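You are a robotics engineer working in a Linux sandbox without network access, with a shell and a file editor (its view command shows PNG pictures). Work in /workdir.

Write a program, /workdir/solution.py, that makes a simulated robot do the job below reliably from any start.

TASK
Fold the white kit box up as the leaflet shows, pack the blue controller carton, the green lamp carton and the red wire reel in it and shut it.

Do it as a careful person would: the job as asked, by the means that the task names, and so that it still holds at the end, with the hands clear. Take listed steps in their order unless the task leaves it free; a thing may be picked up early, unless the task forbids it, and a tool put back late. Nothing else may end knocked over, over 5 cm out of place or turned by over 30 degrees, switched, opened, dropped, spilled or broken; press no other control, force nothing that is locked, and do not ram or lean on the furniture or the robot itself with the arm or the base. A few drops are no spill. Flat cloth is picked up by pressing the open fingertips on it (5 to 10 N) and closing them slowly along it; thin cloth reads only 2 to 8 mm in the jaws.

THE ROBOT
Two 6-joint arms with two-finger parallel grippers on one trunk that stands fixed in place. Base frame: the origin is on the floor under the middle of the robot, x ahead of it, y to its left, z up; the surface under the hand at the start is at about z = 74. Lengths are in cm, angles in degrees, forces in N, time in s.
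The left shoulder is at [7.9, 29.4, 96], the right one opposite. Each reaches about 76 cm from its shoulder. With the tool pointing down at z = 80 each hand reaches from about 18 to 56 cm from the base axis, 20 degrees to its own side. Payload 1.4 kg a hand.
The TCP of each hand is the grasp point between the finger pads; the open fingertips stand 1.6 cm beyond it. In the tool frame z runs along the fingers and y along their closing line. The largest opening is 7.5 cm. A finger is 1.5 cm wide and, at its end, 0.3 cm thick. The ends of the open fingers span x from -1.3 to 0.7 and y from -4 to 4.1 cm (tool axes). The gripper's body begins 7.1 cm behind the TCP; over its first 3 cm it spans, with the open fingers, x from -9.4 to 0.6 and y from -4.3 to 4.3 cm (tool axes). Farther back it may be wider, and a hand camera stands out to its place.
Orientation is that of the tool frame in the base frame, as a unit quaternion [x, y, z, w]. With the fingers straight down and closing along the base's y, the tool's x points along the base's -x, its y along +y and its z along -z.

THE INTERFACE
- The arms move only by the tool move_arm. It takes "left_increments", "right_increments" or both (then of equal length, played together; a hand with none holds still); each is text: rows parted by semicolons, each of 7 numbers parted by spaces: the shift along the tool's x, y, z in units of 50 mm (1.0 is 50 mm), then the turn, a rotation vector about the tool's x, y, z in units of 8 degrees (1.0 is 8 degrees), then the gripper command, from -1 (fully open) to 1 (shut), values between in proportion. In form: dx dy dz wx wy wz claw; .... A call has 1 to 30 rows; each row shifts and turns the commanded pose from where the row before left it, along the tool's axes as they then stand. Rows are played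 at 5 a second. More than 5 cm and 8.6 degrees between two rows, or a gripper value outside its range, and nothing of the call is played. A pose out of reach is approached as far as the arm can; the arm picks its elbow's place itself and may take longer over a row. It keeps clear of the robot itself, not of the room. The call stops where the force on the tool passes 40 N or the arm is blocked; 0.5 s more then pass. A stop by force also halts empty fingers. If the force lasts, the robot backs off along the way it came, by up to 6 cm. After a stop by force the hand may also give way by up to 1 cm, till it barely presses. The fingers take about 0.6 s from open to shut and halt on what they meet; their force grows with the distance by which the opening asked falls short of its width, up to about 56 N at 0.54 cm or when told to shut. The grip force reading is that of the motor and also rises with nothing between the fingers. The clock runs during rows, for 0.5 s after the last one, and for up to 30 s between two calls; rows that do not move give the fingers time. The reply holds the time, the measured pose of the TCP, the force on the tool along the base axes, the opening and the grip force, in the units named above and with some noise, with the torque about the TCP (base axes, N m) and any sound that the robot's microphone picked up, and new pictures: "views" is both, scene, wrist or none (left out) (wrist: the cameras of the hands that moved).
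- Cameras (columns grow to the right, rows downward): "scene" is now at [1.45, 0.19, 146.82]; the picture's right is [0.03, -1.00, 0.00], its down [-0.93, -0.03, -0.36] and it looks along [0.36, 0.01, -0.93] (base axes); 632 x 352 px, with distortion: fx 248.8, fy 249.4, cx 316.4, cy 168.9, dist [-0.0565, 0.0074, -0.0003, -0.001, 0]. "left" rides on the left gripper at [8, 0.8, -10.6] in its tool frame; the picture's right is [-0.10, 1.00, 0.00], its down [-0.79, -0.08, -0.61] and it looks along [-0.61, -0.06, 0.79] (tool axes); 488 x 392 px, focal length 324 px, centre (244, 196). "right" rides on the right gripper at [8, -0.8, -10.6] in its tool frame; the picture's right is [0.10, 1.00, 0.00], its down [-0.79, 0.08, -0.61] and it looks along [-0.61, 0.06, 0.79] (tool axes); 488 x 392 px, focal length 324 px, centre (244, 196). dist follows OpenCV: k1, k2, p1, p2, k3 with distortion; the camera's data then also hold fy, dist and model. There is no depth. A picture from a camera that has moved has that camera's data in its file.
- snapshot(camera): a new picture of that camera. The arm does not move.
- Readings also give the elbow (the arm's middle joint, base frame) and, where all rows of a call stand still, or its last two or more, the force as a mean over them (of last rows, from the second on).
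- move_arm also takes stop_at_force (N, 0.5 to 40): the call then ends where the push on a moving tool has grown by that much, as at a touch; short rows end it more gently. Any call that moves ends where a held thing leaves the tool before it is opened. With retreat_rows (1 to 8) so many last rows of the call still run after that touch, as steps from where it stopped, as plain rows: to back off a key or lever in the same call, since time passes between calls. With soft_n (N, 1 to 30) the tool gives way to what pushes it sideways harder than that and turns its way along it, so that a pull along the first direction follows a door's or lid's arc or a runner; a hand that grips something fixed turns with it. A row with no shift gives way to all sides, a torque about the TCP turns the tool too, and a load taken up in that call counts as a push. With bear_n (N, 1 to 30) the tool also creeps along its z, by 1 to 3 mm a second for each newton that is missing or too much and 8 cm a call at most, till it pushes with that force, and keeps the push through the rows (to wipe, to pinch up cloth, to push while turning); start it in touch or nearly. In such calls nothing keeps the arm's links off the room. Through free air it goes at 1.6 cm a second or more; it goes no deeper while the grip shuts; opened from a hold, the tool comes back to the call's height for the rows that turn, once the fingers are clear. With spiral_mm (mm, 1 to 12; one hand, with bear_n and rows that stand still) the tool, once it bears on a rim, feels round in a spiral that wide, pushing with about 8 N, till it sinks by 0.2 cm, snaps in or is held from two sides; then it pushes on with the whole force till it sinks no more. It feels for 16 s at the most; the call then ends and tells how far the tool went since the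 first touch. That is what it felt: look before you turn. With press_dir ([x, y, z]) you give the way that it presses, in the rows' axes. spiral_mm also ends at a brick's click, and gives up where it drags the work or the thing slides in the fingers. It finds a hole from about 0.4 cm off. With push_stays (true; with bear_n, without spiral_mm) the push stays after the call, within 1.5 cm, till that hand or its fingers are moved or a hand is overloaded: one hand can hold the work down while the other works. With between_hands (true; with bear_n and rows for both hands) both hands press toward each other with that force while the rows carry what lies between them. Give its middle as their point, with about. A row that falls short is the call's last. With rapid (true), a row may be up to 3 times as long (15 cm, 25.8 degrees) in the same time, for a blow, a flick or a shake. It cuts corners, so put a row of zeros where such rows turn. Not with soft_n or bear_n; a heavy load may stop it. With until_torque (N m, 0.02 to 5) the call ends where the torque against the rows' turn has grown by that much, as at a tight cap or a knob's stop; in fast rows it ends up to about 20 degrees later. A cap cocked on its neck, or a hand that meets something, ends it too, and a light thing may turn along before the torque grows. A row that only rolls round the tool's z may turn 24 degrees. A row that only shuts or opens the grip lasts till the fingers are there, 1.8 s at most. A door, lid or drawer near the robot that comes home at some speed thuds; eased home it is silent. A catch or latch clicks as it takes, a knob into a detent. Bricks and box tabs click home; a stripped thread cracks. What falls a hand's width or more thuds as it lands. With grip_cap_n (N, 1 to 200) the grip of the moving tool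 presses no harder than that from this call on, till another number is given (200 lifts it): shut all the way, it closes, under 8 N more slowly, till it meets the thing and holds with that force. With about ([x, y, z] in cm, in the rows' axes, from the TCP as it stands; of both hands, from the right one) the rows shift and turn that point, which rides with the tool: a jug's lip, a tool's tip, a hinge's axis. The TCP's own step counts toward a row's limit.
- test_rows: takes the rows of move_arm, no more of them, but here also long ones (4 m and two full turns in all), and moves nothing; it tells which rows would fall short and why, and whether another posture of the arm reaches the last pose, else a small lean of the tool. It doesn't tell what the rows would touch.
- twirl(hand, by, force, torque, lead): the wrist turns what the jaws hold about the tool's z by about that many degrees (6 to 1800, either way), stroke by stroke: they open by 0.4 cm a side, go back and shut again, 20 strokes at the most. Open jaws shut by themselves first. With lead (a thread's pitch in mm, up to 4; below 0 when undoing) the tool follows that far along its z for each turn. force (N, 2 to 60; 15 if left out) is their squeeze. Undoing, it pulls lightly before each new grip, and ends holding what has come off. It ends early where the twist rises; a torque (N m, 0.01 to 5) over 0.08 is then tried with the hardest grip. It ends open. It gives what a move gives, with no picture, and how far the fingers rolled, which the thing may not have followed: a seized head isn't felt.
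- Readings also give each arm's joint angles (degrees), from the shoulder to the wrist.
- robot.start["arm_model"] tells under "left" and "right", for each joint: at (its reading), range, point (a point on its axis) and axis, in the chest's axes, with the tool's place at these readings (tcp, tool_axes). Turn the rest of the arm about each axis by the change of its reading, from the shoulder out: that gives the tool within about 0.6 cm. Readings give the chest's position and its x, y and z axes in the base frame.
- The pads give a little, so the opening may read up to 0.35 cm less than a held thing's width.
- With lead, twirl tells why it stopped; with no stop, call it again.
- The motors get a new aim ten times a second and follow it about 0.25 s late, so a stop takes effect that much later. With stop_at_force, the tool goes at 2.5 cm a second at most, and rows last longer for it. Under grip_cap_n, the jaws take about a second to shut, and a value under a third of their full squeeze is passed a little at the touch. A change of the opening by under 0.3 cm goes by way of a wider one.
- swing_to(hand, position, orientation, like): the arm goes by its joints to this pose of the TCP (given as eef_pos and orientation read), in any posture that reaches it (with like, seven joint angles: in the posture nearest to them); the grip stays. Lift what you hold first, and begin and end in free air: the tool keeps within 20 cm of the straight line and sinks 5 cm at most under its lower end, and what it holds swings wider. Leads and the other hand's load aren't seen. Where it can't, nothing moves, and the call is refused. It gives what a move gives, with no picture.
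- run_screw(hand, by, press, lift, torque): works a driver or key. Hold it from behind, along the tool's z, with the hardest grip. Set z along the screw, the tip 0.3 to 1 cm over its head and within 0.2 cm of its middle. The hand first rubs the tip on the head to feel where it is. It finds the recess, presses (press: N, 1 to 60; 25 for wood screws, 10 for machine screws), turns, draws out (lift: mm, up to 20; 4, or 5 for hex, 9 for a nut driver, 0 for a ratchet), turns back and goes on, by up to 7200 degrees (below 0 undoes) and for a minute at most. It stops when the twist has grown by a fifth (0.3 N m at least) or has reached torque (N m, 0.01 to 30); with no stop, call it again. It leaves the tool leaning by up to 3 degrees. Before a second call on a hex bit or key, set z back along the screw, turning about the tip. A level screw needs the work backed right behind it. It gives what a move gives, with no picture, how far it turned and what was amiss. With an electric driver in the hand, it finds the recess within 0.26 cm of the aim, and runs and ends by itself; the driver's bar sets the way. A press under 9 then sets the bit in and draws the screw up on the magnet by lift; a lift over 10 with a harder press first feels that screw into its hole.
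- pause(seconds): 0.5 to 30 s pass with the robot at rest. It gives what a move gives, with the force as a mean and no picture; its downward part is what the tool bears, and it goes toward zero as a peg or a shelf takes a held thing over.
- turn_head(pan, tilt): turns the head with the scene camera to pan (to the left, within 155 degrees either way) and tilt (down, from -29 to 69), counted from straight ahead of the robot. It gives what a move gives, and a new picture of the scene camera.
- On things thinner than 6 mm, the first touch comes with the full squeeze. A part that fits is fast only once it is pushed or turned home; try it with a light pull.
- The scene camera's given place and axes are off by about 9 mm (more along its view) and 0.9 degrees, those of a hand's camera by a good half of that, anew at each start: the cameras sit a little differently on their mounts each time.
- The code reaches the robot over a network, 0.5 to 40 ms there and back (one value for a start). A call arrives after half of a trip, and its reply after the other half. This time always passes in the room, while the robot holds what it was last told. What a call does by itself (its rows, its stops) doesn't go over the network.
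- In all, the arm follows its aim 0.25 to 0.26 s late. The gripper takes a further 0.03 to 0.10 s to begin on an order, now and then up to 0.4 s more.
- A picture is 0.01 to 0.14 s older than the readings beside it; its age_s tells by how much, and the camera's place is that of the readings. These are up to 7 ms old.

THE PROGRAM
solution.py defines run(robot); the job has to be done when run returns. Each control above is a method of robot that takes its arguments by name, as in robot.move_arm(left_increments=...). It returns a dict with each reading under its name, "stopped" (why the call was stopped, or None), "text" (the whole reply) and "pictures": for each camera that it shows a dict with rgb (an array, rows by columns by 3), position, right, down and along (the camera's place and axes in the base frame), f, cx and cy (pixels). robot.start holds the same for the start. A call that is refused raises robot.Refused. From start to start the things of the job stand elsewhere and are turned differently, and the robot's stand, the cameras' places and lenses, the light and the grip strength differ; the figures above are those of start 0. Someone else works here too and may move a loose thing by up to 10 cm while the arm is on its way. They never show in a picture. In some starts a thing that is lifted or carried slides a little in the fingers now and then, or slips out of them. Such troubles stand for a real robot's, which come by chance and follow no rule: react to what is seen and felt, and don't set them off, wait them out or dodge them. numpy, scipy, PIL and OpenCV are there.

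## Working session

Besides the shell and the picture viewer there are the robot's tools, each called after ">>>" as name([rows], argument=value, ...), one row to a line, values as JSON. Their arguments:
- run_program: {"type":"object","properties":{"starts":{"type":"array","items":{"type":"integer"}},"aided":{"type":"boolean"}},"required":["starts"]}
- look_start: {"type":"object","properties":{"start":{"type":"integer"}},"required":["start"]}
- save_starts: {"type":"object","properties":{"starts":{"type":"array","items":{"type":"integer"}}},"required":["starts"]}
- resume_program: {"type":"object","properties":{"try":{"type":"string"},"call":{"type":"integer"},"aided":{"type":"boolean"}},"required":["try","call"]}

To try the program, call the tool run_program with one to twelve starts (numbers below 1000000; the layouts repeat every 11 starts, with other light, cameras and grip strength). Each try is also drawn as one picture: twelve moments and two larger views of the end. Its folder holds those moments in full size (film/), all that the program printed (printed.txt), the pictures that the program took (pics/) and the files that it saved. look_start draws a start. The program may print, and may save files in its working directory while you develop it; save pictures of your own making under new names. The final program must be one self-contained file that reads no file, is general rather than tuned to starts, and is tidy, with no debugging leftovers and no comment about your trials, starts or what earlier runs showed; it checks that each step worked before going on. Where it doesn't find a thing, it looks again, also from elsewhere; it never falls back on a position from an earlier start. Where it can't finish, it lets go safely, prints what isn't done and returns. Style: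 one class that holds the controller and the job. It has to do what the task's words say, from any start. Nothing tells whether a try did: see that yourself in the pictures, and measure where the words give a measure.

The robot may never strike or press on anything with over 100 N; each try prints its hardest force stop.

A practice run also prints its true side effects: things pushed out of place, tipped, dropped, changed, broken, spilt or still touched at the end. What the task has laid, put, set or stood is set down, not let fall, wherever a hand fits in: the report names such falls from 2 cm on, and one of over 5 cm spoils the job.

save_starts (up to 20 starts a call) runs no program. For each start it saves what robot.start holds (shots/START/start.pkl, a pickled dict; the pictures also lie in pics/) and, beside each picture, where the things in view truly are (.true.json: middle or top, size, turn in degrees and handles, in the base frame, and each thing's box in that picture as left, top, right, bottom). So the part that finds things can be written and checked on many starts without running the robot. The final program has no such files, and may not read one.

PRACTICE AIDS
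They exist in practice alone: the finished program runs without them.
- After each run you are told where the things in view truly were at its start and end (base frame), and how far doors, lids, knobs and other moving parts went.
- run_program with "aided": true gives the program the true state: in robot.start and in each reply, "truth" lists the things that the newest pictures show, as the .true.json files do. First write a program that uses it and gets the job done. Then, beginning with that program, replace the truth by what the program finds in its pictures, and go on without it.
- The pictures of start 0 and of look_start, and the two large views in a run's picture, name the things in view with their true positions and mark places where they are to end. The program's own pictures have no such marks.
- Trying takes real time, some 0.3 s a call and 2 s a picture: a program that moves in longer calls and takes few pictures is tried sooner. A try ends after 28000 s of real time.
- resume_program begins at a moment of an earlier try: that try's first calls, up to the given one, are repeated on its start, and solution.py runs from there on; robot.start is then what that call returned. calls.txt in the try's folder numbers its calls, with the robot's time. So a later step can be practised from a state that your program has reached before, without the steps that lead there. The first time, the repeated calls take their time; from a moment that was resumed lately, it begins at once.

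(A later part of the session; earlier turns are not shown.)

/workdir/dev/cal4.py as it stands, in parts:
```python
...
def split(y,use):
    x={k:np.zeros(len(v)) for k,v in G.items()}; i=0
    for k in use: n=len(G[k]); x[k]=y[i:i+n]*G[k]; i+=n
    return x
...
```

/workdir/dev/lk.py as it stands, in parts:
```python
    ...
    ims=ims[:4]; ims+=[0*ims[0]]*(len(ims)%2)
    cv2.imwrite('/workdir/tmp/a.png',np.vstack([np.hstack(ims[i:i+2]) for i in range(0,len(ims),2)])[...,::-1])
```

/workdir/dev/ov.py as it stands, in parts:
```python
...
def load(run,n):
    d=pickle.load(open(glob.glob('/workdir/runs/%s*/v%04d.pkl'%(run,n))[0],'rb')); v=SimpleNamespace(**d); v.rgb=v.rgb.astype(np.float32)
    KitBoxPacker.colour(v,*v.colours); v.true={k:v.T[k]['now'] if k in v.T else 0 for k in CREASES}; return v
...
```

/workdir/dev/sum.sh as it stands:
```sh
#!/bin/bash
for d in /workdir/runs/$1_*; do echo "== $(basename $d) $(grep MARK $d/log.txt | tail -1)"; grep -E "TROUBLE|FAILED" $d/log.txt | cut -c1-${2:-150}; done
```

>>> run_program(starts=[15,16,28,24,21,30], aided=true)

```text
start 15: the program ran to its end; ended at 1582 s after 991 calls; force stops 0; side effects: none; picture: runs/073_start15/film.png
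truly, at the start (base frame, cm): white kit box middle [42.6, 12.9, 74.1], turned -117.0 degrees; blue controller carton middle [47.0, 43.5, 74.9], turned 15.0 degrees; white kit box inside top [42.7, 12.8, 74.3], turned -117.0 degrees; green lamp carton middle [42.5, -18.2, 74.9], turned -95.0 degrees; red wire reel middle [56.6, -14.8, 74.9], turned 71.0 degrees; white kit box front wall middle [34.3, 17.1, 74.1], turned to -0.0 degrees (shut 90.0, open 0.0); white kit box wall top middle [31.8, 18.4, 74.1], turned to -0.0 degrees (shut 90.0, open 0.0); white kit box inner wall middle [29.2, 19.7, 74.1], turned to -0.0 degrees (shut 90.0, open 0.0); white kit box left front ear middle [39.4, 27.1, 74.1], turned to -0.0 degrees (shut 90.0, open 0.0); white kit box right front ear middle [29.2, 7.1, 74.1], turned to -0.0 degrees (shut 90.0, open 0.0); white kit box left side middle [47.6, 22.9, 74.1], turned to -0.0 degrees (shut 90.0, open 0.0); white kit box right side middle [37.5, 2.9, 74.1], turned to -0.0 degrees (shut 90.0, open 0.0); white kit box back wall middle [50.8, 8.7, 74.1], turned to -0.0 degrees (shut 90.0, open 0.0); white kit box left back ear middle [55.8, 18.7, 74.1], turned to 0.0 degrees (shut 90.0, open 0.0); white kit box right back ear middle [45.7, -1.2, 74.1], turned to 0.0 degrees (shut 90.0, open 0.0); white kit box lid middle [58.5, 4.8, 74.1], turned to -0.0 degrees (shut 90.0, open 0.0)
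truly, at the end (base frame, cm): white kit box middle [35.3, 1.1, 74.1], turned 178.0 degrees; blue controller carton middle [39.1, 0.9, 75.2], turned -91.0 degrees; white kit box inside top [35.3, 0.9, 74.3], turned 178.0 degrees; green lamp carton middle [32.3, 3.4, 75.2], turned 177.0 degrees; red wire reel middle [31.5, -1.8, 75.2], turned -102.0 degrees; white kit box wall top middle [35.5, 7.4, 79.3], turned to 79.6 degrees (shut 90.0, open 0.0); white kit box front wall middle [35.5, 7.8, 76.7], turned to 89.5 degrees (shut 90.0, open 0.0); white kit box inner wall middle [35.5, 7.1, 76.9], turned to 99.4 degrees (shut 90.0, open 0.0); white kit box lid flap middle [35.5, 6.6, 76.9], turned to 86.2 degrees (shut 90.0, open 0.0); white kit box back wall middle [35.1, -5.7, 76.7], turned to 87.6 degrees (shut 90.0, open 0.0); white kit box right back ear middle [29.3, -5.1, 76.7], turned to 89.4 degrees (shut 90.0, open 0.0); white kit box left back ear middle [40.9, -5.4, 76.7], turned to 89.4 degrees (shut 90.0, open 0.0); white kit box lid middle [35.3, 0.4, 79.1], turned to 93.6 degrees (shut 90.0, open 0.0); white kit box right side middle [26.7, 1.4, 76.7], turned to 89.7 degrees (shut 90.0, open 0.0); white kit box right lid wing middle [27.1, 0.9, 77.2], turned to 90.4 degrees (shut 90.0, open 0.0); white kit box left lid wing middle [43.5, 0.4, 77.2], turned to 89.9 degrees (shut 90.0, open 0.0)
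truly, parts that move: white kit box front wall turns from 90 (shut) to 0 (open) degrees: -0 at the start, -0.2 to 90.8 on the way, 89.5 at the end; white kit box wall top turns from 90 (shut) to 0 (open) degrees: -0 at the start, -1.7 to 97.2 on the way, 79.6 at the end; white kit box inner wall turns from 90 (shut) to 0 (open) degrees: -0 at the start, -0 to 108.7 on the way, 99.4 at the end; white kit box left front ear turns from 90 (shut) to 0 (open) degrees: -0 at the start, -30.9 to 156.7 on the way, 89.6 at the end; white kit box right front ear turns from 90 (shut) to 0 (open) degrees: -0 at the start, -48.9 to 159.6 on the way, 89.6 at the end; white kit box left side turns from 90 (shut) to 0 (open) degrees: -0 at the start, -0 to 147.7 on the way, 89.6 at the end; white kit box right side turns from 90 (shut) to 0 (open) degrees: -0 at the start, -0 to 152.2 on the way, 89.7 at the end; white kit box back wall turns from 90 (shut) to 0 (open) degrees: -0 at the start, -1.2 to 90.5 on the way, 87.6 at the end

start 16: the program ran to its end; ended at 1441 s after 904 calls; force stops 0; side effects: none; picture: runs/073_start16/film.png
truly, at the start (base frame, cm): white kit box middle [43.0, 6.1, 74.1], turned -113.0 degrees; blue controller carton middle [37.4, 38.9, 74.9], turned 71.0 degrees; white kit box inside top [43.1, 6.0, 74.3], turned -113.0 degrees; green lamp carton middle [31.7, -10.3, 74.9], turned 168.0 degrees; red wire reel middle [46.1, -22.6, 74.9], turned -59.0 degrees; white kit box right side middle [38.6, -4.3, 74.1], turned to -0.0 degrees (shut 90.0, open 0.0); white kit box right front ear middle [30.1, -0.7, 74.1], turned to -0.0 degrees (shut 90.0, open 0.0); white kit box right back ear middle [47.1, -7.8, 74.1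], turned to 0.0 degrees (shut 90.0, open 0.0); white kit box inner wall middle [29.2, 11.9, 74.1], turned to -0.0 degrees (shut 90.0, open 0.0); white kit box wall top middle [31.8, 10.8, 74.1], turned to -0.0 degrees (shut 90.0, open 0.0); white kit box front wall middle [34.4, 9.7, 74.1], turned to -0.0 degrees (shut 90.0, open 0.0); white kit box left front ear middle [38.8, 20.0, 74.1], turned to -0.0 degrees (shut 90.0, open 0.0); white kit box left side middle [47.3, 16.4, 74.1], turned to -0.0 degrees (shut 90.0, open 0.0); white kit box right lid wing middle [55.9, -10.3, 74.1], turned to 0.0 degrees (shut 90.0, open 0.0); white kit box back wall middle [51.5, 2.5, 74.1], turned to -0.0 degrees (shut 90.0, open 0.0); white kit box left back ear middle [55.8, 12.9, 74.1], turned to 0.0 degrees (shut 90.0, open 0.0)
truly, at the end (base frame, cm): white kit box middle [36.0, 1.5, 74.1], turned 178.0 degrees; blue controller carton middle [39.8, 1.3, 75.2], turned -92.0 degrees; white kit box inside top [36.0, 1.3, 74.3], turned 178.0 degrees; green lamp carton middle [37.9, -42.9, 74.9], turned 178.0 degrees; red wire reel middle [29.0, -38.3, 74.9], turned -72.0 degrees; white kit box lid flap middle [35.2, -23.5, 76.0], turned to 62.8 degrees (shut 90.0, open 0.0); white kit box right lid wing middle [27.2, -16.5, 76.0], turned to 91.5 degrees (shut 90.0, open 0.0); white kit box lid middle [35.4, -16.5, 74.1], turned to -0.0 degrees (shut 90.0, open 0.0); white kit box left lid wing middle [43.4, -17.0, 76.0], turned to 94.9 degrees (shut 90.0, open 0.0); white kit box wall top middle [36.2, 7.8, 79.3], turned to 76.2 degrees (shut 90.0, open 0.0); white kit box front wall middle [36.2, 8.1, 76.7], turned to 89.6 degrees (shut 90.0, open 0.0); white kit box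 inner wall middle [36.2, 7.4, 76.9], turned to 102.8 degrees (shut 90.0, open 0.0); white kit box back wall middle [35.7, -7.8, 74.1], turned to 0.0 degrees (shut 90.0, open 0.0); white kit box right back ear middle [29.9, -4.8, 76.8], turned to 87.2 degrees (shut 90.0, open 0.0); white kit box left back ear middle [41.6, -5.1, 76.7], turned to 89.3 degrees (shut 90.0, open 0.0); white kit box right side middle [27.3, 1.8, 76.7], turned to 88.6 degrees (shut 90.0, open 0.0)
truly, parts that move: white kit box right side turns from 90 (shut) to 0 (open) degrees: -0 at the start, -0 to 156.6 on the way, 88.6 at the end; white kit box right front ear turns from 90 (shut) to 0 (open) degrees: -0 at the start, -64 to 159.5 on the way, 89.6 at the end; white kit box right back ear turns from 90 (shut) to 0 (open) degrees: 0 at the start, -63.9 to 158.8 on the way, 87.2 at the end; white kit box inner wall turns from 90 (shut) to 0 (open) degrees: -0 at the start, -0 to 106.3 on the way, 102.8 at the end; white kit box wall top turns from 90 (shut) to 0 (open) degrees: -0 at the start, -1.4 to 89.8 on the way, 76.2 at the end; white kit box front wall turns from 90 (shut) to 0 (open) degrees: -0 at the start, -0.2 to 91.1 on the way, 89.6 at the end; white kit box left front ear turns from 90 (shut) to 0 (open) degrees: -0 at the start, -36.2 to 156.8 on the way, 89.6 at the end; white kit box left side turns from 90 (shut) to 0 (open) degrees: -0 at the start, -0 to 148.9 on the way, 89.9 at the end
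FAILED the green lamp carton has shifted in the fingers

start 28: the program ran to its end; ended at 1537 s after 970 calls; force stops 1, the hardest at 40 N; side effects: none; picture: runs/073_start28/film.png
truly, at the start (base frame, cm): white kit box middle [40.4, -2.8, 74.1], turned -69.0 degrees; blue controller carton middle [35.5, 17.3, 74.9], turned 165.0 degrees; white kit box inside top [40.6, -2.7, 74.3], turned -69.0 degrees; green lamp carton middle [49.6, -23.9, 74.9], turned -169.0 degrees; red wire reel middle [25.4, -31.4, 74.9], turned -29.0 degrees; white kit box left front ear middle [27.7, 4.3, 74.1], turned to -0.0 degrees (shut 90.0, open 0.0); white kit box left side middle [36.4, 7.7, 74.1], turned to -0.0 degrees (shut 90.0, open 0.0); white kit box right front ear middle [35.8, -16.6, 74.1], turned to -0.0 degrees (shut 90.0, open 0.0); white kit box front wall middle [31.8, -6.1, 74.1], turned to -0.0 degrees (shut 90.0, open 0.0); white kit box wall top middle [29.1, -7.1, 74.1], turned to -0.0 degrees (shut 90.0, open 0.0); white kit box inner wall middle [26.4, -8.2, 74.1], turned to -0.0 degrees (shut 90.0, open 0.0); white kit box right side middle [44.4, -13.3, 74.1], turned to -0.0 degrees (shut 90.0, open 0.0); white kit box left back ear middle [44.9, 11.0, 74.1], turned to 0.0 degrees (shut 90.0, open 0.0); white kit box back wall middle [49.0, 0.5, 74.1], turned to -0.0 degrees (shut 90.0, open 0.0); white kit box right back ear middle [53.0, -9.9, 74.1], turned to 0.0 degrees (shut 90.0, open 0.0); white kit box left lid wing middle [53.8, 13.2, 74.1], turned to 0.0 degrees (shut 90.0, open 0.0)
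truly, at the end (base frame, cm): white kit box middle [36.3, 2.0, 74.1], turned 179.0 degrees; blue controller carton middle [40.0, 1.6, 75.2], turned 90.0 degrees; white kit box inside top [36.3, 1.8, 74.3], turned 179.0 degrees; green lamp carton middle [33.2, 4.0, 75.2], turned 179.0 degrees; red wire reel middle [32.8, -1.0, 75.2], turned 81.0 degrees; white kit box wall top middle [36.4, 8.3, 79.3], turned to 78.7 degrees (shut 90.0, open 0.0); white kit box front wall middle [36.4, 8.7, 76.7], turned to 89.6 degrees (shut 90.0, open 0.0); white kit box inner wall middle [36.4, 8.0, 76.9], turned to 100.4 degrees (shut 90.0, open 0.0); white kit box lid flap middle [36.4, 7.5, 77.0], turned to 86.6 degrees (shut 90.0, open 0.0); white kit box back wall middle [36.2, -4.8, 76.7], turned to 87.6 degrees (shut 90.0, open 0.0); white kit box right back ear middle [30.4, -4.3, 76.7], turned to 89.5 degrees (shut 90.0, open 0.0); white kit box lid middle [36.3, 1.3, 79.2], turned to 93.2 degrees (shut 90.0, open 0.0); white kit box left back ear middle [42.1, -4.4, 76.7], turned to 89.4 degrees (shut 90.0, open 0.0); white kit box right side middle [27.6, 2.1, 76.7], turned to 89.8 degrees (shut 90.0, open 0.0); white kit box right lid wing middle [28.1, 1.6, 77.3], turned to 89.8 degrees (shut 90.0, open 0.0); white kit box left lid wing middle [44.5, 1.5, 77.3], turned to 90.6 degrees (shut 90.0, open 0.0)
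truly, parts that move: white kit box left front ear turns from 90 (shut) to 0 (open) degrees: -0 at the start, -56.7 to 154.6 on the way, 90.8 at the end; white kit box left side turns from 90 (shut) to 0 (open) degrees: -0 at the start, -0 to 154.4 on the way, 89.6 at the end; white kit box right front ear turns from 90 (shut) to 0 (open) degrees: -0 at the start, -38.5 to 159.5 on the way, 89.6 at the end; white kit box front wall turns from 90 (shut) to 0 (open) degrees: -0 at the start, -1.6 to 90.7 on the way, 89.6 at the end; white kit box wall top turns from 90 (shut) to 0 (open) degrees: -0 at the start, -1.1 to 93.2 on the way, 78.7 at the end; white kit box inner wall turns from 90 (shut) to 0 (open) degrees: -0 at the start, -0 to 109.1 on the way, 100.4 at the end; white kit box right side turns from 90 (shut) to 0 (open) degrees: -0 at the start, -0 to 149.5 on the way, 89.8 at the end; white kit box left back ear turns from 90 (shut) to 0 (open) degrees: 0 at the start, -56.6 to 156.6 on the way, 89.4 at the end

start 24: the program ran to its end; ended at 210 s after 183 calls; force stops 0; side effects: none; picture: runs/073_start24/film.png
truly, at the start (base frame, cm): white kit box middle [37.2, 7.1, 74.1], turned -94.0 degrees; blue controller carton middle [22.4, 28.5, 74.9], turned -149.0 degrees; white kit box inside top [37.4, 7.1, 74.3], turned -94.0 degrees; green lamp carton middle [21.4, -28.6, 74.9], turned -104.0 degrees; red wire reel middle [54.5, -27.0, 74.9], turned -81.0 degrees; white kit box right side middle [36.5, -4.1, 74.1], turned to -0.0 degrees (shut 90.0, open 0.0); white kit box front wall middle [28.0, 7.7, 74.1], turned to -0.0 degrees (shut 90.0, open 0.0); white kit box right back ear middle [45.7, -4.7, 74.1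], turned to 0.0 degrees (shut 90.0, open 0.0); white kit box right front ear middle [27.3, -3.5, 74.1], turned to -0.0 degrees (shut 90.0, open 0.0); white kit box wall top middle [25.1, 7.8, 74.1], turned to -0.0 degrees (shut 90.0, open 0.0); white kit box left front ear middle [28.7, 18.8, 74.1], turned to -0.0 degrees (shut 90.0, open 0.0); white kit box inner wall middle [22.3, 8.0, 74.1], turned to -0.0 degrees (shut 90.0, open 0.0); white kit box left side middle [37.9, 18.3, 74.1], turned to -0.0 degrees (shut 90.0, open 0.0); white kit box back wall middle [46.4, 6.5, 74.1], turned to -0.0 degrees (shut 90.0, open 0.0); white kit box left back ear middle [47.1, 17.7, 74.1], turned to 0.0 degrees (shut 90.0, open 0.0); white kit box right lid wing middle [54.8, -4.1, 74.1], turned to 0.0 degrees (shut 90.0, open 0.0)
truly, at the end (base frame, cm): white kit box middle [37.2, 7.1, 74.1], turned -94.0 degrees; blue controller carton middle [22.4, 28.5, 74.9], turned -149.0 degrees; white kit box inside top [37.4, 7.1, 74.3], turned -94.0 degrees; green lamp carton middle [19.0, -33.8, 74.9], turned -103.0 degrees; red wire reel middle [54.5, -27.0, 74.9], turned -81.0 degrees; white kit box left front ear middle [28.7, 18.8, 74.1], turned to -0.0 degrees (shut 90.0, open 0.0); white kit box left side middle [37.9, 18.3, 74.1], turned to -0.0 degrees (shut 90.0, open 0.0); white kit box left back ear middle [47.1, 17.7, 74.1], turned to 0.0 degrees (shut 90.0, open 0.0); white kit box front wall middle [28.0, 7.7, 74.1], turned to -0.0 degrees (shut 90.0, open 0.0); white kit box wall top middle [25.1, 7.8, 74.1], turned to -0.0 degrees (shut 90.0, open 0.0); white kit box inner wall middle [22.3, 8.0, 74.1], turned to -0.0 degrees (shut 90.0, open 0.0); white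 kit box right side middle [36.5, -4.1, 74.1], turned to -0.0 degrees (shut 90.0, open 0.0); white kit box right front ear middle [27.3, -3.5, 74.1], turned to -0.0 degrees (shut 90.0, open 0.0); white kit box left lid wing middle [56.0, 16.0, 74.1], turned to 0.0 degrees (shut 90.0, open 0.0); white kit box back wall middle [46.4, 6.5, 74.1], turned to -0.0 degrees (shut 90.0, open 0.0); white kit box right back ear middle [45.7, -4.7, 74.1], turned to 0.0 degrees (shut 90.0, open 0.0)
truly, parts that move: white kit box right side turns from 90 (shut) to 0 (open) degrees: -0 at the start, -0 to -0 on the way, -0 at the end; white kit box front wall turns from 90 (shut) to 0 (open) degrees: -0 at the start, -0 to -0 on the way, -0 at the end; white kit box right back ear turns from 90 (shut) to 0 (open) degrees: 0 at the start, 0 to 0 on the way, 0 at the end; white kit box right front ear turns from 90 (shut) to 0 (open) degrees: -0 at the start, -0 to -0 on the way, -0 at the end; white kit box wall top turns from 90 (shut) to 0 (open) degrees: -0 at the start, -0 to -0 on the way, -0 at the end; white kit box left front ear turns from 90 (shut) to 0 (open) degrees: -0 at the start, -0 to -0 on the way, -0 at the end; white kit box inner wall turns from 90 (shut) to 0 (open) degrees: -0 at the start, -0 to -0 on the way, -0 at the end; white kit box left side turns from 90 (shut) to 0 (open) degrees: -0 at the start, -0 to -0 on the way, -0 at the end
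FAILED not found: green lamp carton

start 21: the program ran to its end; ended at 1171 s after 752 calls; force stops 2, the hardest at 40 N; side effects: none; picture: runs/073_start21/film.png
truly, at the start (base frame, cm): white kit box middle [41.7, -10.6, 74.1], turned -49.0 degrees; blue controller carton middle [23.9, 26.0, 74.9], turned -136.0 degrees; white kit box inside top [41.8, -10.5, 74.3], turned -49.0 degrees; green lamp carton middle [31.6, -44.0, 74.9], turned -171.0 degrees; red wire reel middle [43.5, -38.0, 74.9], turned -107.0 degrees; white kit box inner wall middle [30.3, -20.4, 74.1], turned to -0.0 degrees (shut 90.0, open 0.0); white kit box wall top middle [32.5, -18.5, 74.1], turned to -0.0 degrees (shut 90.0, open 0.0); white kit box front wall middle [34.6, -16.6, 74.1], turned to -0.0 degrees (shut 90.0, open 0.0); white kit box right front ear middle [41.9, -25.2, 74.1], turned to -0.0 degrees (shut 90.0, open 0.0); white kit box left front ear middle [27.4, -8.1, 74.1], turned to -0.0 degrees (shut 90.0, open 0.0); white kit box right side middle [49.0, -19.2, 74.1], turned to -0.0 degrees (shut 90.0, open 0.0); white kit box left side middle [34.4, -2.1, 74.1], turned to -0.0 degrees (shut 90.0, open 0.0); white kit box back wall middle [48.7, -4.6, 74.1], turned to -0.0 degrees (shut 90.0, open 0.0); white kit box right back ear middle [55.9, -13.2, 74.1], turned to 0.0 degrees (shut 90.0, open 0.0); white kit box left lid wing middle [49.0, 8.9, 74.1], turned to 0.0 degrees (shut 90.0, open 0.0); white kit box left back ear middle [41.4, 3.8, 74.1], turned to 0.0 degrees (shut 90.0, open 0.0)
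truly, at the end (base frame, cm): white kit box middle [38.8, 0.3, 74.2], turned 178.0 degrees; blue controller carton middle [29.5, 37.5, 74.9], turned -179.0 degrees; white kit box inside top [38.8, 0.1, 74.3], turned 178.0 degrees; green lamp carton middle [31.6, -44.0, 74.9], turned -171.0 degrees; red wire reel middle [43.5, -38.0, 74.9], turned -107.0 degrees; white kit box lid flap middle [37.9, -25.9, 74.2], turned to 0.1 degrees (shut 90.0, open 0.0); white kit box right lid wing middle [28.1, -17.5, 74.2], turned to 0.1 degrees (shut 90.0, open 0.0); white kit box lid middle [38.2, -17.6, 74.2], turned to 0.0 degrees (shut 90.0, open 0.0); white kit box wall top middle [39.2, 10.1, 78.5], turned to 33.4 degrees (shut 90.0, open 0.0); white kit box left lid wing middle [48.2, -18.3, 74.2], turned to 0.1 degrees (shut 90.0, open 0.0); white kit box inner wall middle [39.1, 7.6, 79.2], turned to 87.0 degrees (shut 90.0, open 0.0); white kit box front wall middle [39.1, 8.5, 76.2], turned to 52.3 degrees (shut 90.0, open 0.0); white kit box right front ear middle [33.3, 6.9, 76.7], turned to 87.9 degrees (shut 90.0, open 0.0); white kit box back wall middle [38.5, -8.9, 74.2], turned to -0.0 degrees (shut 90.0, open 0.0); white kit box right back ear middle [32.8, -6.0, 76.7], turned to 86.6 degrees (shut 90.0, open 0.0); white kit box left front ear middle [44.8, 6.5, 76.7], turned to 87.2 degrees (shut 90.0, open 0.0)
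truly, parts that move: white kit box inner wall turns from 90 (shut) to 0 (open) degrees: -0 at the start, -0 to 155.1 on the way, 87 at the end; white kit box wall top turns from 90 (shut) to 0 (open) degrees: -0 at the start, -0.3 to 67.7 on the way, 33.4 at the end; white kit box front wall turns from 90 (shut) to 0 (open) degrees: -0 at the start, -0.6 to 90.6 on the way, 52.3 at the end; white kit box right front ear turns from 90 (shut) to 0 (open) degrees: -0 at the start, -67.8 to 159.3 on the way, 87.9 at the end; white kit box left front ear turns from 90 (shut) to 0 (open) degrees: -0 at the start, -65.4 to 155 on the way, 87.2 at the end; white kit box right side turns from 90 (shut) to 0 (open) degrees: -0 at the start, -0 to 157.8 on the way, 89.4 at the end; white kit box left side turns from 90 (shut) to 0 (open) degrees: -0 at the start, -0 to 157 on the way, 89.7 at the end; white kit box back wall turns from 90 (shut) to 0 (open) degrees: -0 at the start, -1.4 to 0.9 on the way, -0 at the end
FAILED the tabs have not clicked into the floor

start 30: the program ran to its end; ended at 1561 s after 1016 calls; force stops 3, the hardest at 40 N; side effects: none; picture: runs/073_start30/film.png
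truly, at the start (base frame, cm): white kit box middle [45.1, 12.5, 74.1], turned -46.0 degrees; blue controller carton middle [22.5, 1.0, 74.9], turned -106.0 degrees; white kit box inside top [45.2, 12.6, 74.3], turned -46.0 degrees; green lamp carton middle [50.6, -18.0, 74.9], turned 44.0 degrees; red wire reel middle [32.2, -11.6, 74.9], turned -117.0 degrees; white kit box left front ear middle [30.7, 14.2, 74.1], turned to -0.0 degrees (shut 90.0, open 0.0); white kit box front wall middle [38.4, 6.1, 74.1], turned to -0.0 degrees (shut 90.0, open 0.0); white kit box wall top middle [36.3, 4.1, 74.1], turned to -0.0 degrees (shut 90.0, open 0.0); white kit box inner wall middle [34.3, 2.2, 74.1], turned to -0.0 degrees (shut 90.0, open 0.0); white kit box left side middle [37.3, 20.6, 74.1], turned to -0.0 degrees (shut 90.0, open 0.0); white kit box right front ear middle [46.1, -2.0, 74.1], turned to -0.0 degrees (shut 90.0, open 0.0); white kit box left back ear middle [44.0, 27.0, 74.1], turned to 0.0 degrees (shut 90.0, open 0.0); white kit box back wall middle [51.8, 18.9, 74.1], turned to -0.0 degrees (shut 90.0, open 0.0); white kit box right side middle [52.8, 4.4, 74.1], turned to -0.0 degrees (shut 90.0, open 0.0); white kit box right back ear middle [59.5, 10.8, 74.1], turned to 0.0 degrees (shut 90.0, open 0.0); white kit box left lid wing middle [51.3, 32.4, 74.1], turned to 0.0 degrees (shut 90.0, open 0.0)
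truly, at the end (base frame, cm): white kit box middle [35.1, 1.8, 74.1], turned 175.0 degrees; blue controller carton middle [39.2, 1.1, 75.2], turned -95.0 degrees; white kit box inside top [35.1, 1.6, 74.3], turned 175.0 degrees; green lamp carton middle [32.1, 4.3, 75.2], turned -5.0 degrees; red wire reel middle [31.2, -0.5, 75.2], turned -51.0 degrees; white kit box wall top middle [35.7, 8.1, 79.3], turned to 82.2 degrees (shut 90.0, open 0.0); white kit box front wall middle [35.7, 8.4, 76.7], turned to 89.5 degrees (shut 90.0, open 0.0); white kit box inner wall middle [35.6, 7.7, 76.8], turned to 96.9 degrees (shut 90.0, open 0.0); white kit box lid flap middle [35.6, 7.3, 76.7], turned to 85.3 degrees (shut 90.0, open 0.0); white kit box back wall middle [34.6, -5.0, 76.7], turned to 87.7 degrees (shut 90.0, open 0.0); white kit box right back ear middle [28.8, -4.1, 76.7], turned to 89.5 degrees (shut 90.0, open 0.0); white kit box left back ear middle [40.4, -5.0, 76.7], turned to 89.5 degrees (shut 90.0, open 0.0); white kit box lid middle [35.1, 1.1, 79.0], turned to 94.4 degrees (shut 90.0, open 0.0); white kit box right side middle [26.5, 2.5, 76.7], turned to 89.7 degrees (shut 90.0, open 0.0); white kit box right lid wing middle [26.9, 2.0, 77.1], turned to 89.8 degrees (shut 90.0, open 0.0); white kit box left side middle [43.8, 1.0, 76.7], turned to 89.7 degrees (shut 90.0, open 0.0)
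truly, parts that move: white kit box left front ear turns from 90 (shut) to 0 (open) degrees: -0 at the start, -42.4 to 156.1 on the way, 89.6 at the end; white kit box front wall turns from 90 (shut) to 0 (open) degrees: -0 at the start, -1.7 to 91 on the way, 89.5 at the end; white kit box wall top turns from 90 (shut) to 0 (open) degrees: -0 at the start, -0.7 to 88.5 on the way, 82.2 at the end; white kit box inner wall turns from 90 (shut) to 0 (open) degrees: -0 at the start, -0 to 108.8 on the way, 96.9 at the end; white kit box left side turns from 90 (shut) to 0 (open) degrees: -0 at the start, -0 to 150.5 on the way, 89.7 at the end; white kit box right front ear turns from 90 (shut) to 0 (open) degrees: -0 at the start, -36.2 to 159.7 on the way, 89.6 at the end; white kit box left back ear turns from 90 (shut) to 0 (open) degrees: 0 at the start, -42.4 to 152.9 on the way, 89.5 at the end; white kit box back wall turns from 90 (shut) to 0 (open) degrees: -0 at the start, -3.4 to 90.5 on the way, 87.7 at the end
```

```bash
cd /workdir; dev/sum.sh 073 130; grep -E "item|TROUBLE|!" runs/073_start24/log.txt | grep -v "hardest" | cut -c1-110 | head -40
```

```text
== 073_start15 991 MARK 13 shut the lid clock 1582.1 real 1234
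== 073_start16 785 MARK 10 pack the blue controller carton clock 1271.0 real 992
800 TROUBLE the green lamp carton has shifted in the fingers ['pack']
824 TROUBLE the green lamp carton has shifted in the fingers ['pack']
848 TROUBLE the green lamp carton has shifted in the fingers ['pack']
875 TROUBLE the green lamp carton has shifted in the fingers ['pack']
897 TROUBLE the green lamp carton has shifted in the fingers ['pack']
904 FAILED Trouble('the green lamp carton has shifted in the fingers') [('persist', 61), ('persist', 589), ('logged', 56), ('pack'
== 073_start21 473 MARK 5 fold the back ears clock 773.5 real 605
498 TROUBLE the left hand was stopped: stopped in row 2 (left hand): the force on the tool passed its limit at 40 N (the readings 
585 TROUBLE the tabs have not clicked into the floor ['fold_front', 'latch']
639 TROUBLE the tabs have not clicked into the floor ['fold_front', 'latch']
695 TROUBLE the tabs have not clicked into the floor ['fold_front', 'latch']
749 TROUBLE the tabs have not clicked into the floor ['fold_front', 'latch']
752 FAILED Trouble('the tabs have not clicked into the floor') [('persist', 589), ('logged', 56), ('fold_front', 1538), ('latch', 
== 073_start24 
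56 TROUBLE the right hand finds nothing to press on ['clear_table', 'park', 'pick', 'draw_in', 'press']
88 TROUBLE not found: green lamp carton ['clear_table', 'locate']
119 TROUBLE not found: green lamp carton ['clear_table', 'locate']
150 TROUBLE not found: green lamp carton ['clear_table', 'locate']
181 TROUBLE not found: green lamp carton ['clear_table', 'locate']
183 FAILED Trouble('not found: green lamp carton') [('persist', 589), ('logged', 56), ('clear_table', 1123), ('locate', 1016)]
== 073_start28 970 MARK 13 shut the lid clock 1536.8 real 1143
500 TROUBLE the right hand was stopped: stopped in row 2 (left hand): the held thing left the tool; the commanded pose is now the 
529 TROUBLE the right hand was stopped: stopped in row 1 (left hand): the held thing left the tool; the commanded pose is now the 
785 TROUBLE the right hand is held back ['fold_wing', 'fold_up', 'overbend', 'follow', 'steer']
== 073_start30 1016 MARK 13 shut the lid clock 1560.9 real 1200
49 item blue s [23.  28.1 28. ] err [ 0.6 -0.4 -3. ]
49 item gree s [ 21.5 -29.1  73.1] err [ 0.1 -0.5 -2.9]
49 item red  s [ 54.5 -27.6   0. ] err [-0.  -0.6  0. ]
56 TROUBLE the right hand finds nothing to press on ['clear_table', 'park', 'pick', 'draw_in', 'press']
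60 item blue s [23.1 28.1 28. ] err [ 0.7 -0.4 -3. ]
60 item gree s None 
60 item red  s [ 54.5 -27.6   0. ] err [-0.  -0.6  0. ]
62 item gree r None 
64 item gree l None 
66 item gree s None 
68 item gree r None 
70 item gree l None 
72 item gree s None 
74 item gree r None 
76 item gree l None 
78 item gree s None 
80 item gree r None 
82 item gree l None 
84 item gree s None 
86 item gree r None 
88 item gree l None 
88 TROUBLE not found: green lamp carton ['clear_table', 'locate']
91 item blue s [23.  28.1 30.5] err [ 0.6 -0.4 -0.5]
91 item gree s None 
91 item red  s [ 54.5 -27.6   0. ] err [-0.  -0.6  0. ]
93 item gree r None 
95 item gree l None 
97 item gree s None 
99 item gree r None 
101 item gree l None 
103 item gree s None 
105 item gree r None 
107 item gree l None 
109 item gree s None 
111 item gree r None 
113 item gree l None 
115 item gree s None 
117 item gree r None 
119 item gree l None 
119 TROUBLE not found: green lamp carton ['clear_table', 'locate']
```

```bash
cd /workdir; awk '/MARK 10/{f=1} f' runs/073_start16/log.txt | grep -v hardest | sed 's/LS=.*//' | cut -c1-120 | head -48
```

```text
785 MARK 10 pack the blue controller carton clock 1271.0 real 992
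786 look  0.92 box [  35.4    2.1 -181.4] err [-0.6  0.6  0.6] FW=90 WT=80(76) IW=98(103) FL=66(63) RS=90 RF=91 RB=87 RW
787 item gree s [ 37.7 -37.5   2.4] err [0.  1.  3.4]
787 item red  s [ 28.9 -37.5   0. ] err [-0.1  0.8  0. ]
788 pick/travel r[-2.6 39.4  6.1] F[0 0 2] w7.5 
790 item gree r [ 38.1 -38.2  -0.4] err [0.4 0.3 0.6]
791 pick/settle r[-2.9 40.2  2.8] F[ 1 -1  2] w7.5 
792 pick/settle r[-3.7 40.3  2.7] F[ 3 -1  1] w7.5 
793 pack/pick r[-3.5 40.2  0.6] F[0 0 2] w7.5 
794 pick/grip r[-3.6 40.3  0.4] F[ 1 -2  1] w3.7 
795 pack/travel r[ 3.3 -2.6  6.9] F[3 4 1] w3.7 
798 look r 0.73 box [  35.5    2.1 -181.6] err [-0.5  0.6  0.4] FW=89 WT=81(76) IW=99(103) FL=66(63) RS=89 RF=91 RB=87 R
800 item gree r None 
800 TROUBLE the green lamp carton has shifted in the fingers ['pack']
800 <lambda> 
801 put_back/travel r[-3.  40.2  2.3] F[ 1 -1  2] w3.7 
802 put_back/release r[-3.  40.2  0.6] F[0 0 1] w3.7 
803 release/grip r[-3.1 40.2  0.4] F[ 2 -1  1] w4.6 
804 put_back/release r[-3.3 40.1  7.5] F[ 1  0 -2] w4.6 
805 back_off/withdraw r[-2.6 39.9  7.5] F[-2  1 -1] w4.6 
806 back_off/withdraw 
807 retire/travel 
808 look  0.91 box [  35.5    2.1 -181.5] err [-0.5  0.6  0.5] FW=89 WT=81(76) IW=99(103) FL=66(63) RS=89 RF=91 RB=87 RW
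809 item gree s None 
809 item red  s [ 28.9 -37.5   0. ] err [-0.1  0.8  0. ]
811 item gree r [ 37.4 -38.1   1.6] err [0.3 0.5 3.6]
812 pick/travel r[-2.1 39.9  6.1] F[0 0 1] w7.5 
814 item gree r [ 37.5 -38.2   0.5] err [0.4 0.4 2.5]
815 pick/settle r[-2.3 40.   2.9] F[1 0 1] w7.5 
816 pick/settle r[-3.1 40.3  2.6] F[2 0 2] w7.5 
817 pack/pick r[-3.  40.2  0.4] F[0 0 1] w7.5 
818 pick/grip r[-3.2 40.2  0.3] F[ 2 -1  2] w3.8 
819 pack/travel r[ 3.  -2.3  7. ] F[2 3 0] w3.8 
822 look r 0.71 box [  35.5    2.1 -181.6] err [-0.5  0.6  0.4] FW=89 WT=81(76) IW=99(103) FL=66(63) RS=89 RF=91 RB=87 R
824 item gree r None 
824 TROUBLE the green lamp carton has shifted in the fingers ['pack']
824 <lambda> 
825 put_back/travel r[-2.4 40.1  1.9] F[0 0 1] w3.7 
826 put_back/release r[-2.4 40.1  0.5] F[1 0 4] w3.8 
827 release/grip r[-2.4 40.   0.4] F[0 0 2] w4.7 
828 put_back/release r[-2.8 40.2  7.5] F[-1  0 -1] w4.7 
829 back_off/withdraw r[-2.1 39.9  7.7] F[-4  1  0] w4.7 
830 back_off/withdraw 
831 retire/travel 
832 look  0.92 box [  35.5    2.1 -181.5] err [-0.5  0.6  0.5] FW=89 WT=81(76) IW=99(103) FL=66(63) RS=89 RF=91 RB=87 RW
833 item gree s None 
833 item red  s [ 28.9 -37.5   0. ] err [-0.1  0.8  0. ]
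835 item gree r [ 36.7 -38.    2.5] err [0.3 0.4 3.5]
```

```bash
cd /workdir; grep -E "^(49|5[0-9]) " runs/073_start24/log.txt | cut -c1-130; cat > dev/mont.py <<'E'
"""mont.py RUN:n ... -> tmp/a.png (raw views)"""
import sys,pickle,glob,numpy as np,cv2
ims=[]
for a in sys.argv[1:]:
    r,n=a.split(':'); n=int(n)
    f=min(glob.glob(f'/workdir/runs/{r}/v*.pkl'),key=lambda f:abs(int(f[-8:-4])-n))
    v=pickle.load(open(f,'rb')); im=v['rgb'].copy()
    if im.shape[1]>600: im=im[:,50:590]
    im=cv2.copyMakeBorder(im,0,392-im.shape[0],0,540-im.shape[1],cv2.BORDER_CONSTANT); cv2.putText(im,r+':'+f[-8:-4],(4,14),0,0.45,(255,255,0)); ims.append(im)
while len(ims)%2: ims.append(0*ims[0])
cv2.imwrite('/workdir/tmp/a.png',np.vstack([np.hstack(ims[i:i+2]) for i in range(0,len(ims),2)])[...,::-1])
E
python3 dev/mont.py 073_start16:800 073_start16:809 073_start24:49 073_start24:60 073_start24:66 073_start24:68
```

```text
49 item blue s [23.  28.1 28. ] err [ 0.6 -0.4 -3. ]
49 item gree s [ 21.5 -29.1  73.1] err [ 0.1 -0.5 -2.9]
49 item red  s [ 54.5 -27.6   0. ] err [-0.  -0.6  0. ]
50 draw_in/travel r[ 36.9 -13.8   4.1] F[0 0 2] w0.0  B37.2,7.1,-94 t0
51 draw_in/press r[ 36.7 -13.8   2.1] F[1 0 2] w0.0  B37.2,7.1,-94 t0
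52 draw_in/press r[ 36.6 -13.2   1.6] F[ 0  1 -1] w0.0  B37.2,7.1,-94 t0
53 draw_in/press r[ 36.5 -12.3   1.3] F[0 0 0] w0.0  B37.2,7.1,-94 t0
54 draw_in/press r[ 36.4 -11.4   0.8] F[-2  0  0] w0.0  B37.2,7.1,-94 t0
55 draw_in/press r[ 36.4 -10.7   0.5] F[-1  0  1] w0.0  B37.2,7.1,-94 t0
56 draw_in/press r[ 36.3 -10.    0.3] F[ 0 -2  1] w0.0  B37.2,7.1,-94 t0
56 TROUBLE the right hand finds nothing to press on ['clear_table', 'park', 'pick', 'draw_in', 'press']
56 prepare r[ 36.3 -10.    0.3] F[ 0 -2  1] w0.0  B37.2,7.1,-94 t0
57 back_off/withdraw r[ 36.3 -10.    0.6] F[0 2 0] w0.0  B37.2,7.1,-94 t0
58 back_off/withdraw r[36.3 -9.   8. ] F[-1 -1  0] w0.0  B37.2,7.1,-94 t0
59 retire/travel  B37.2,7.1,-94 t0
```

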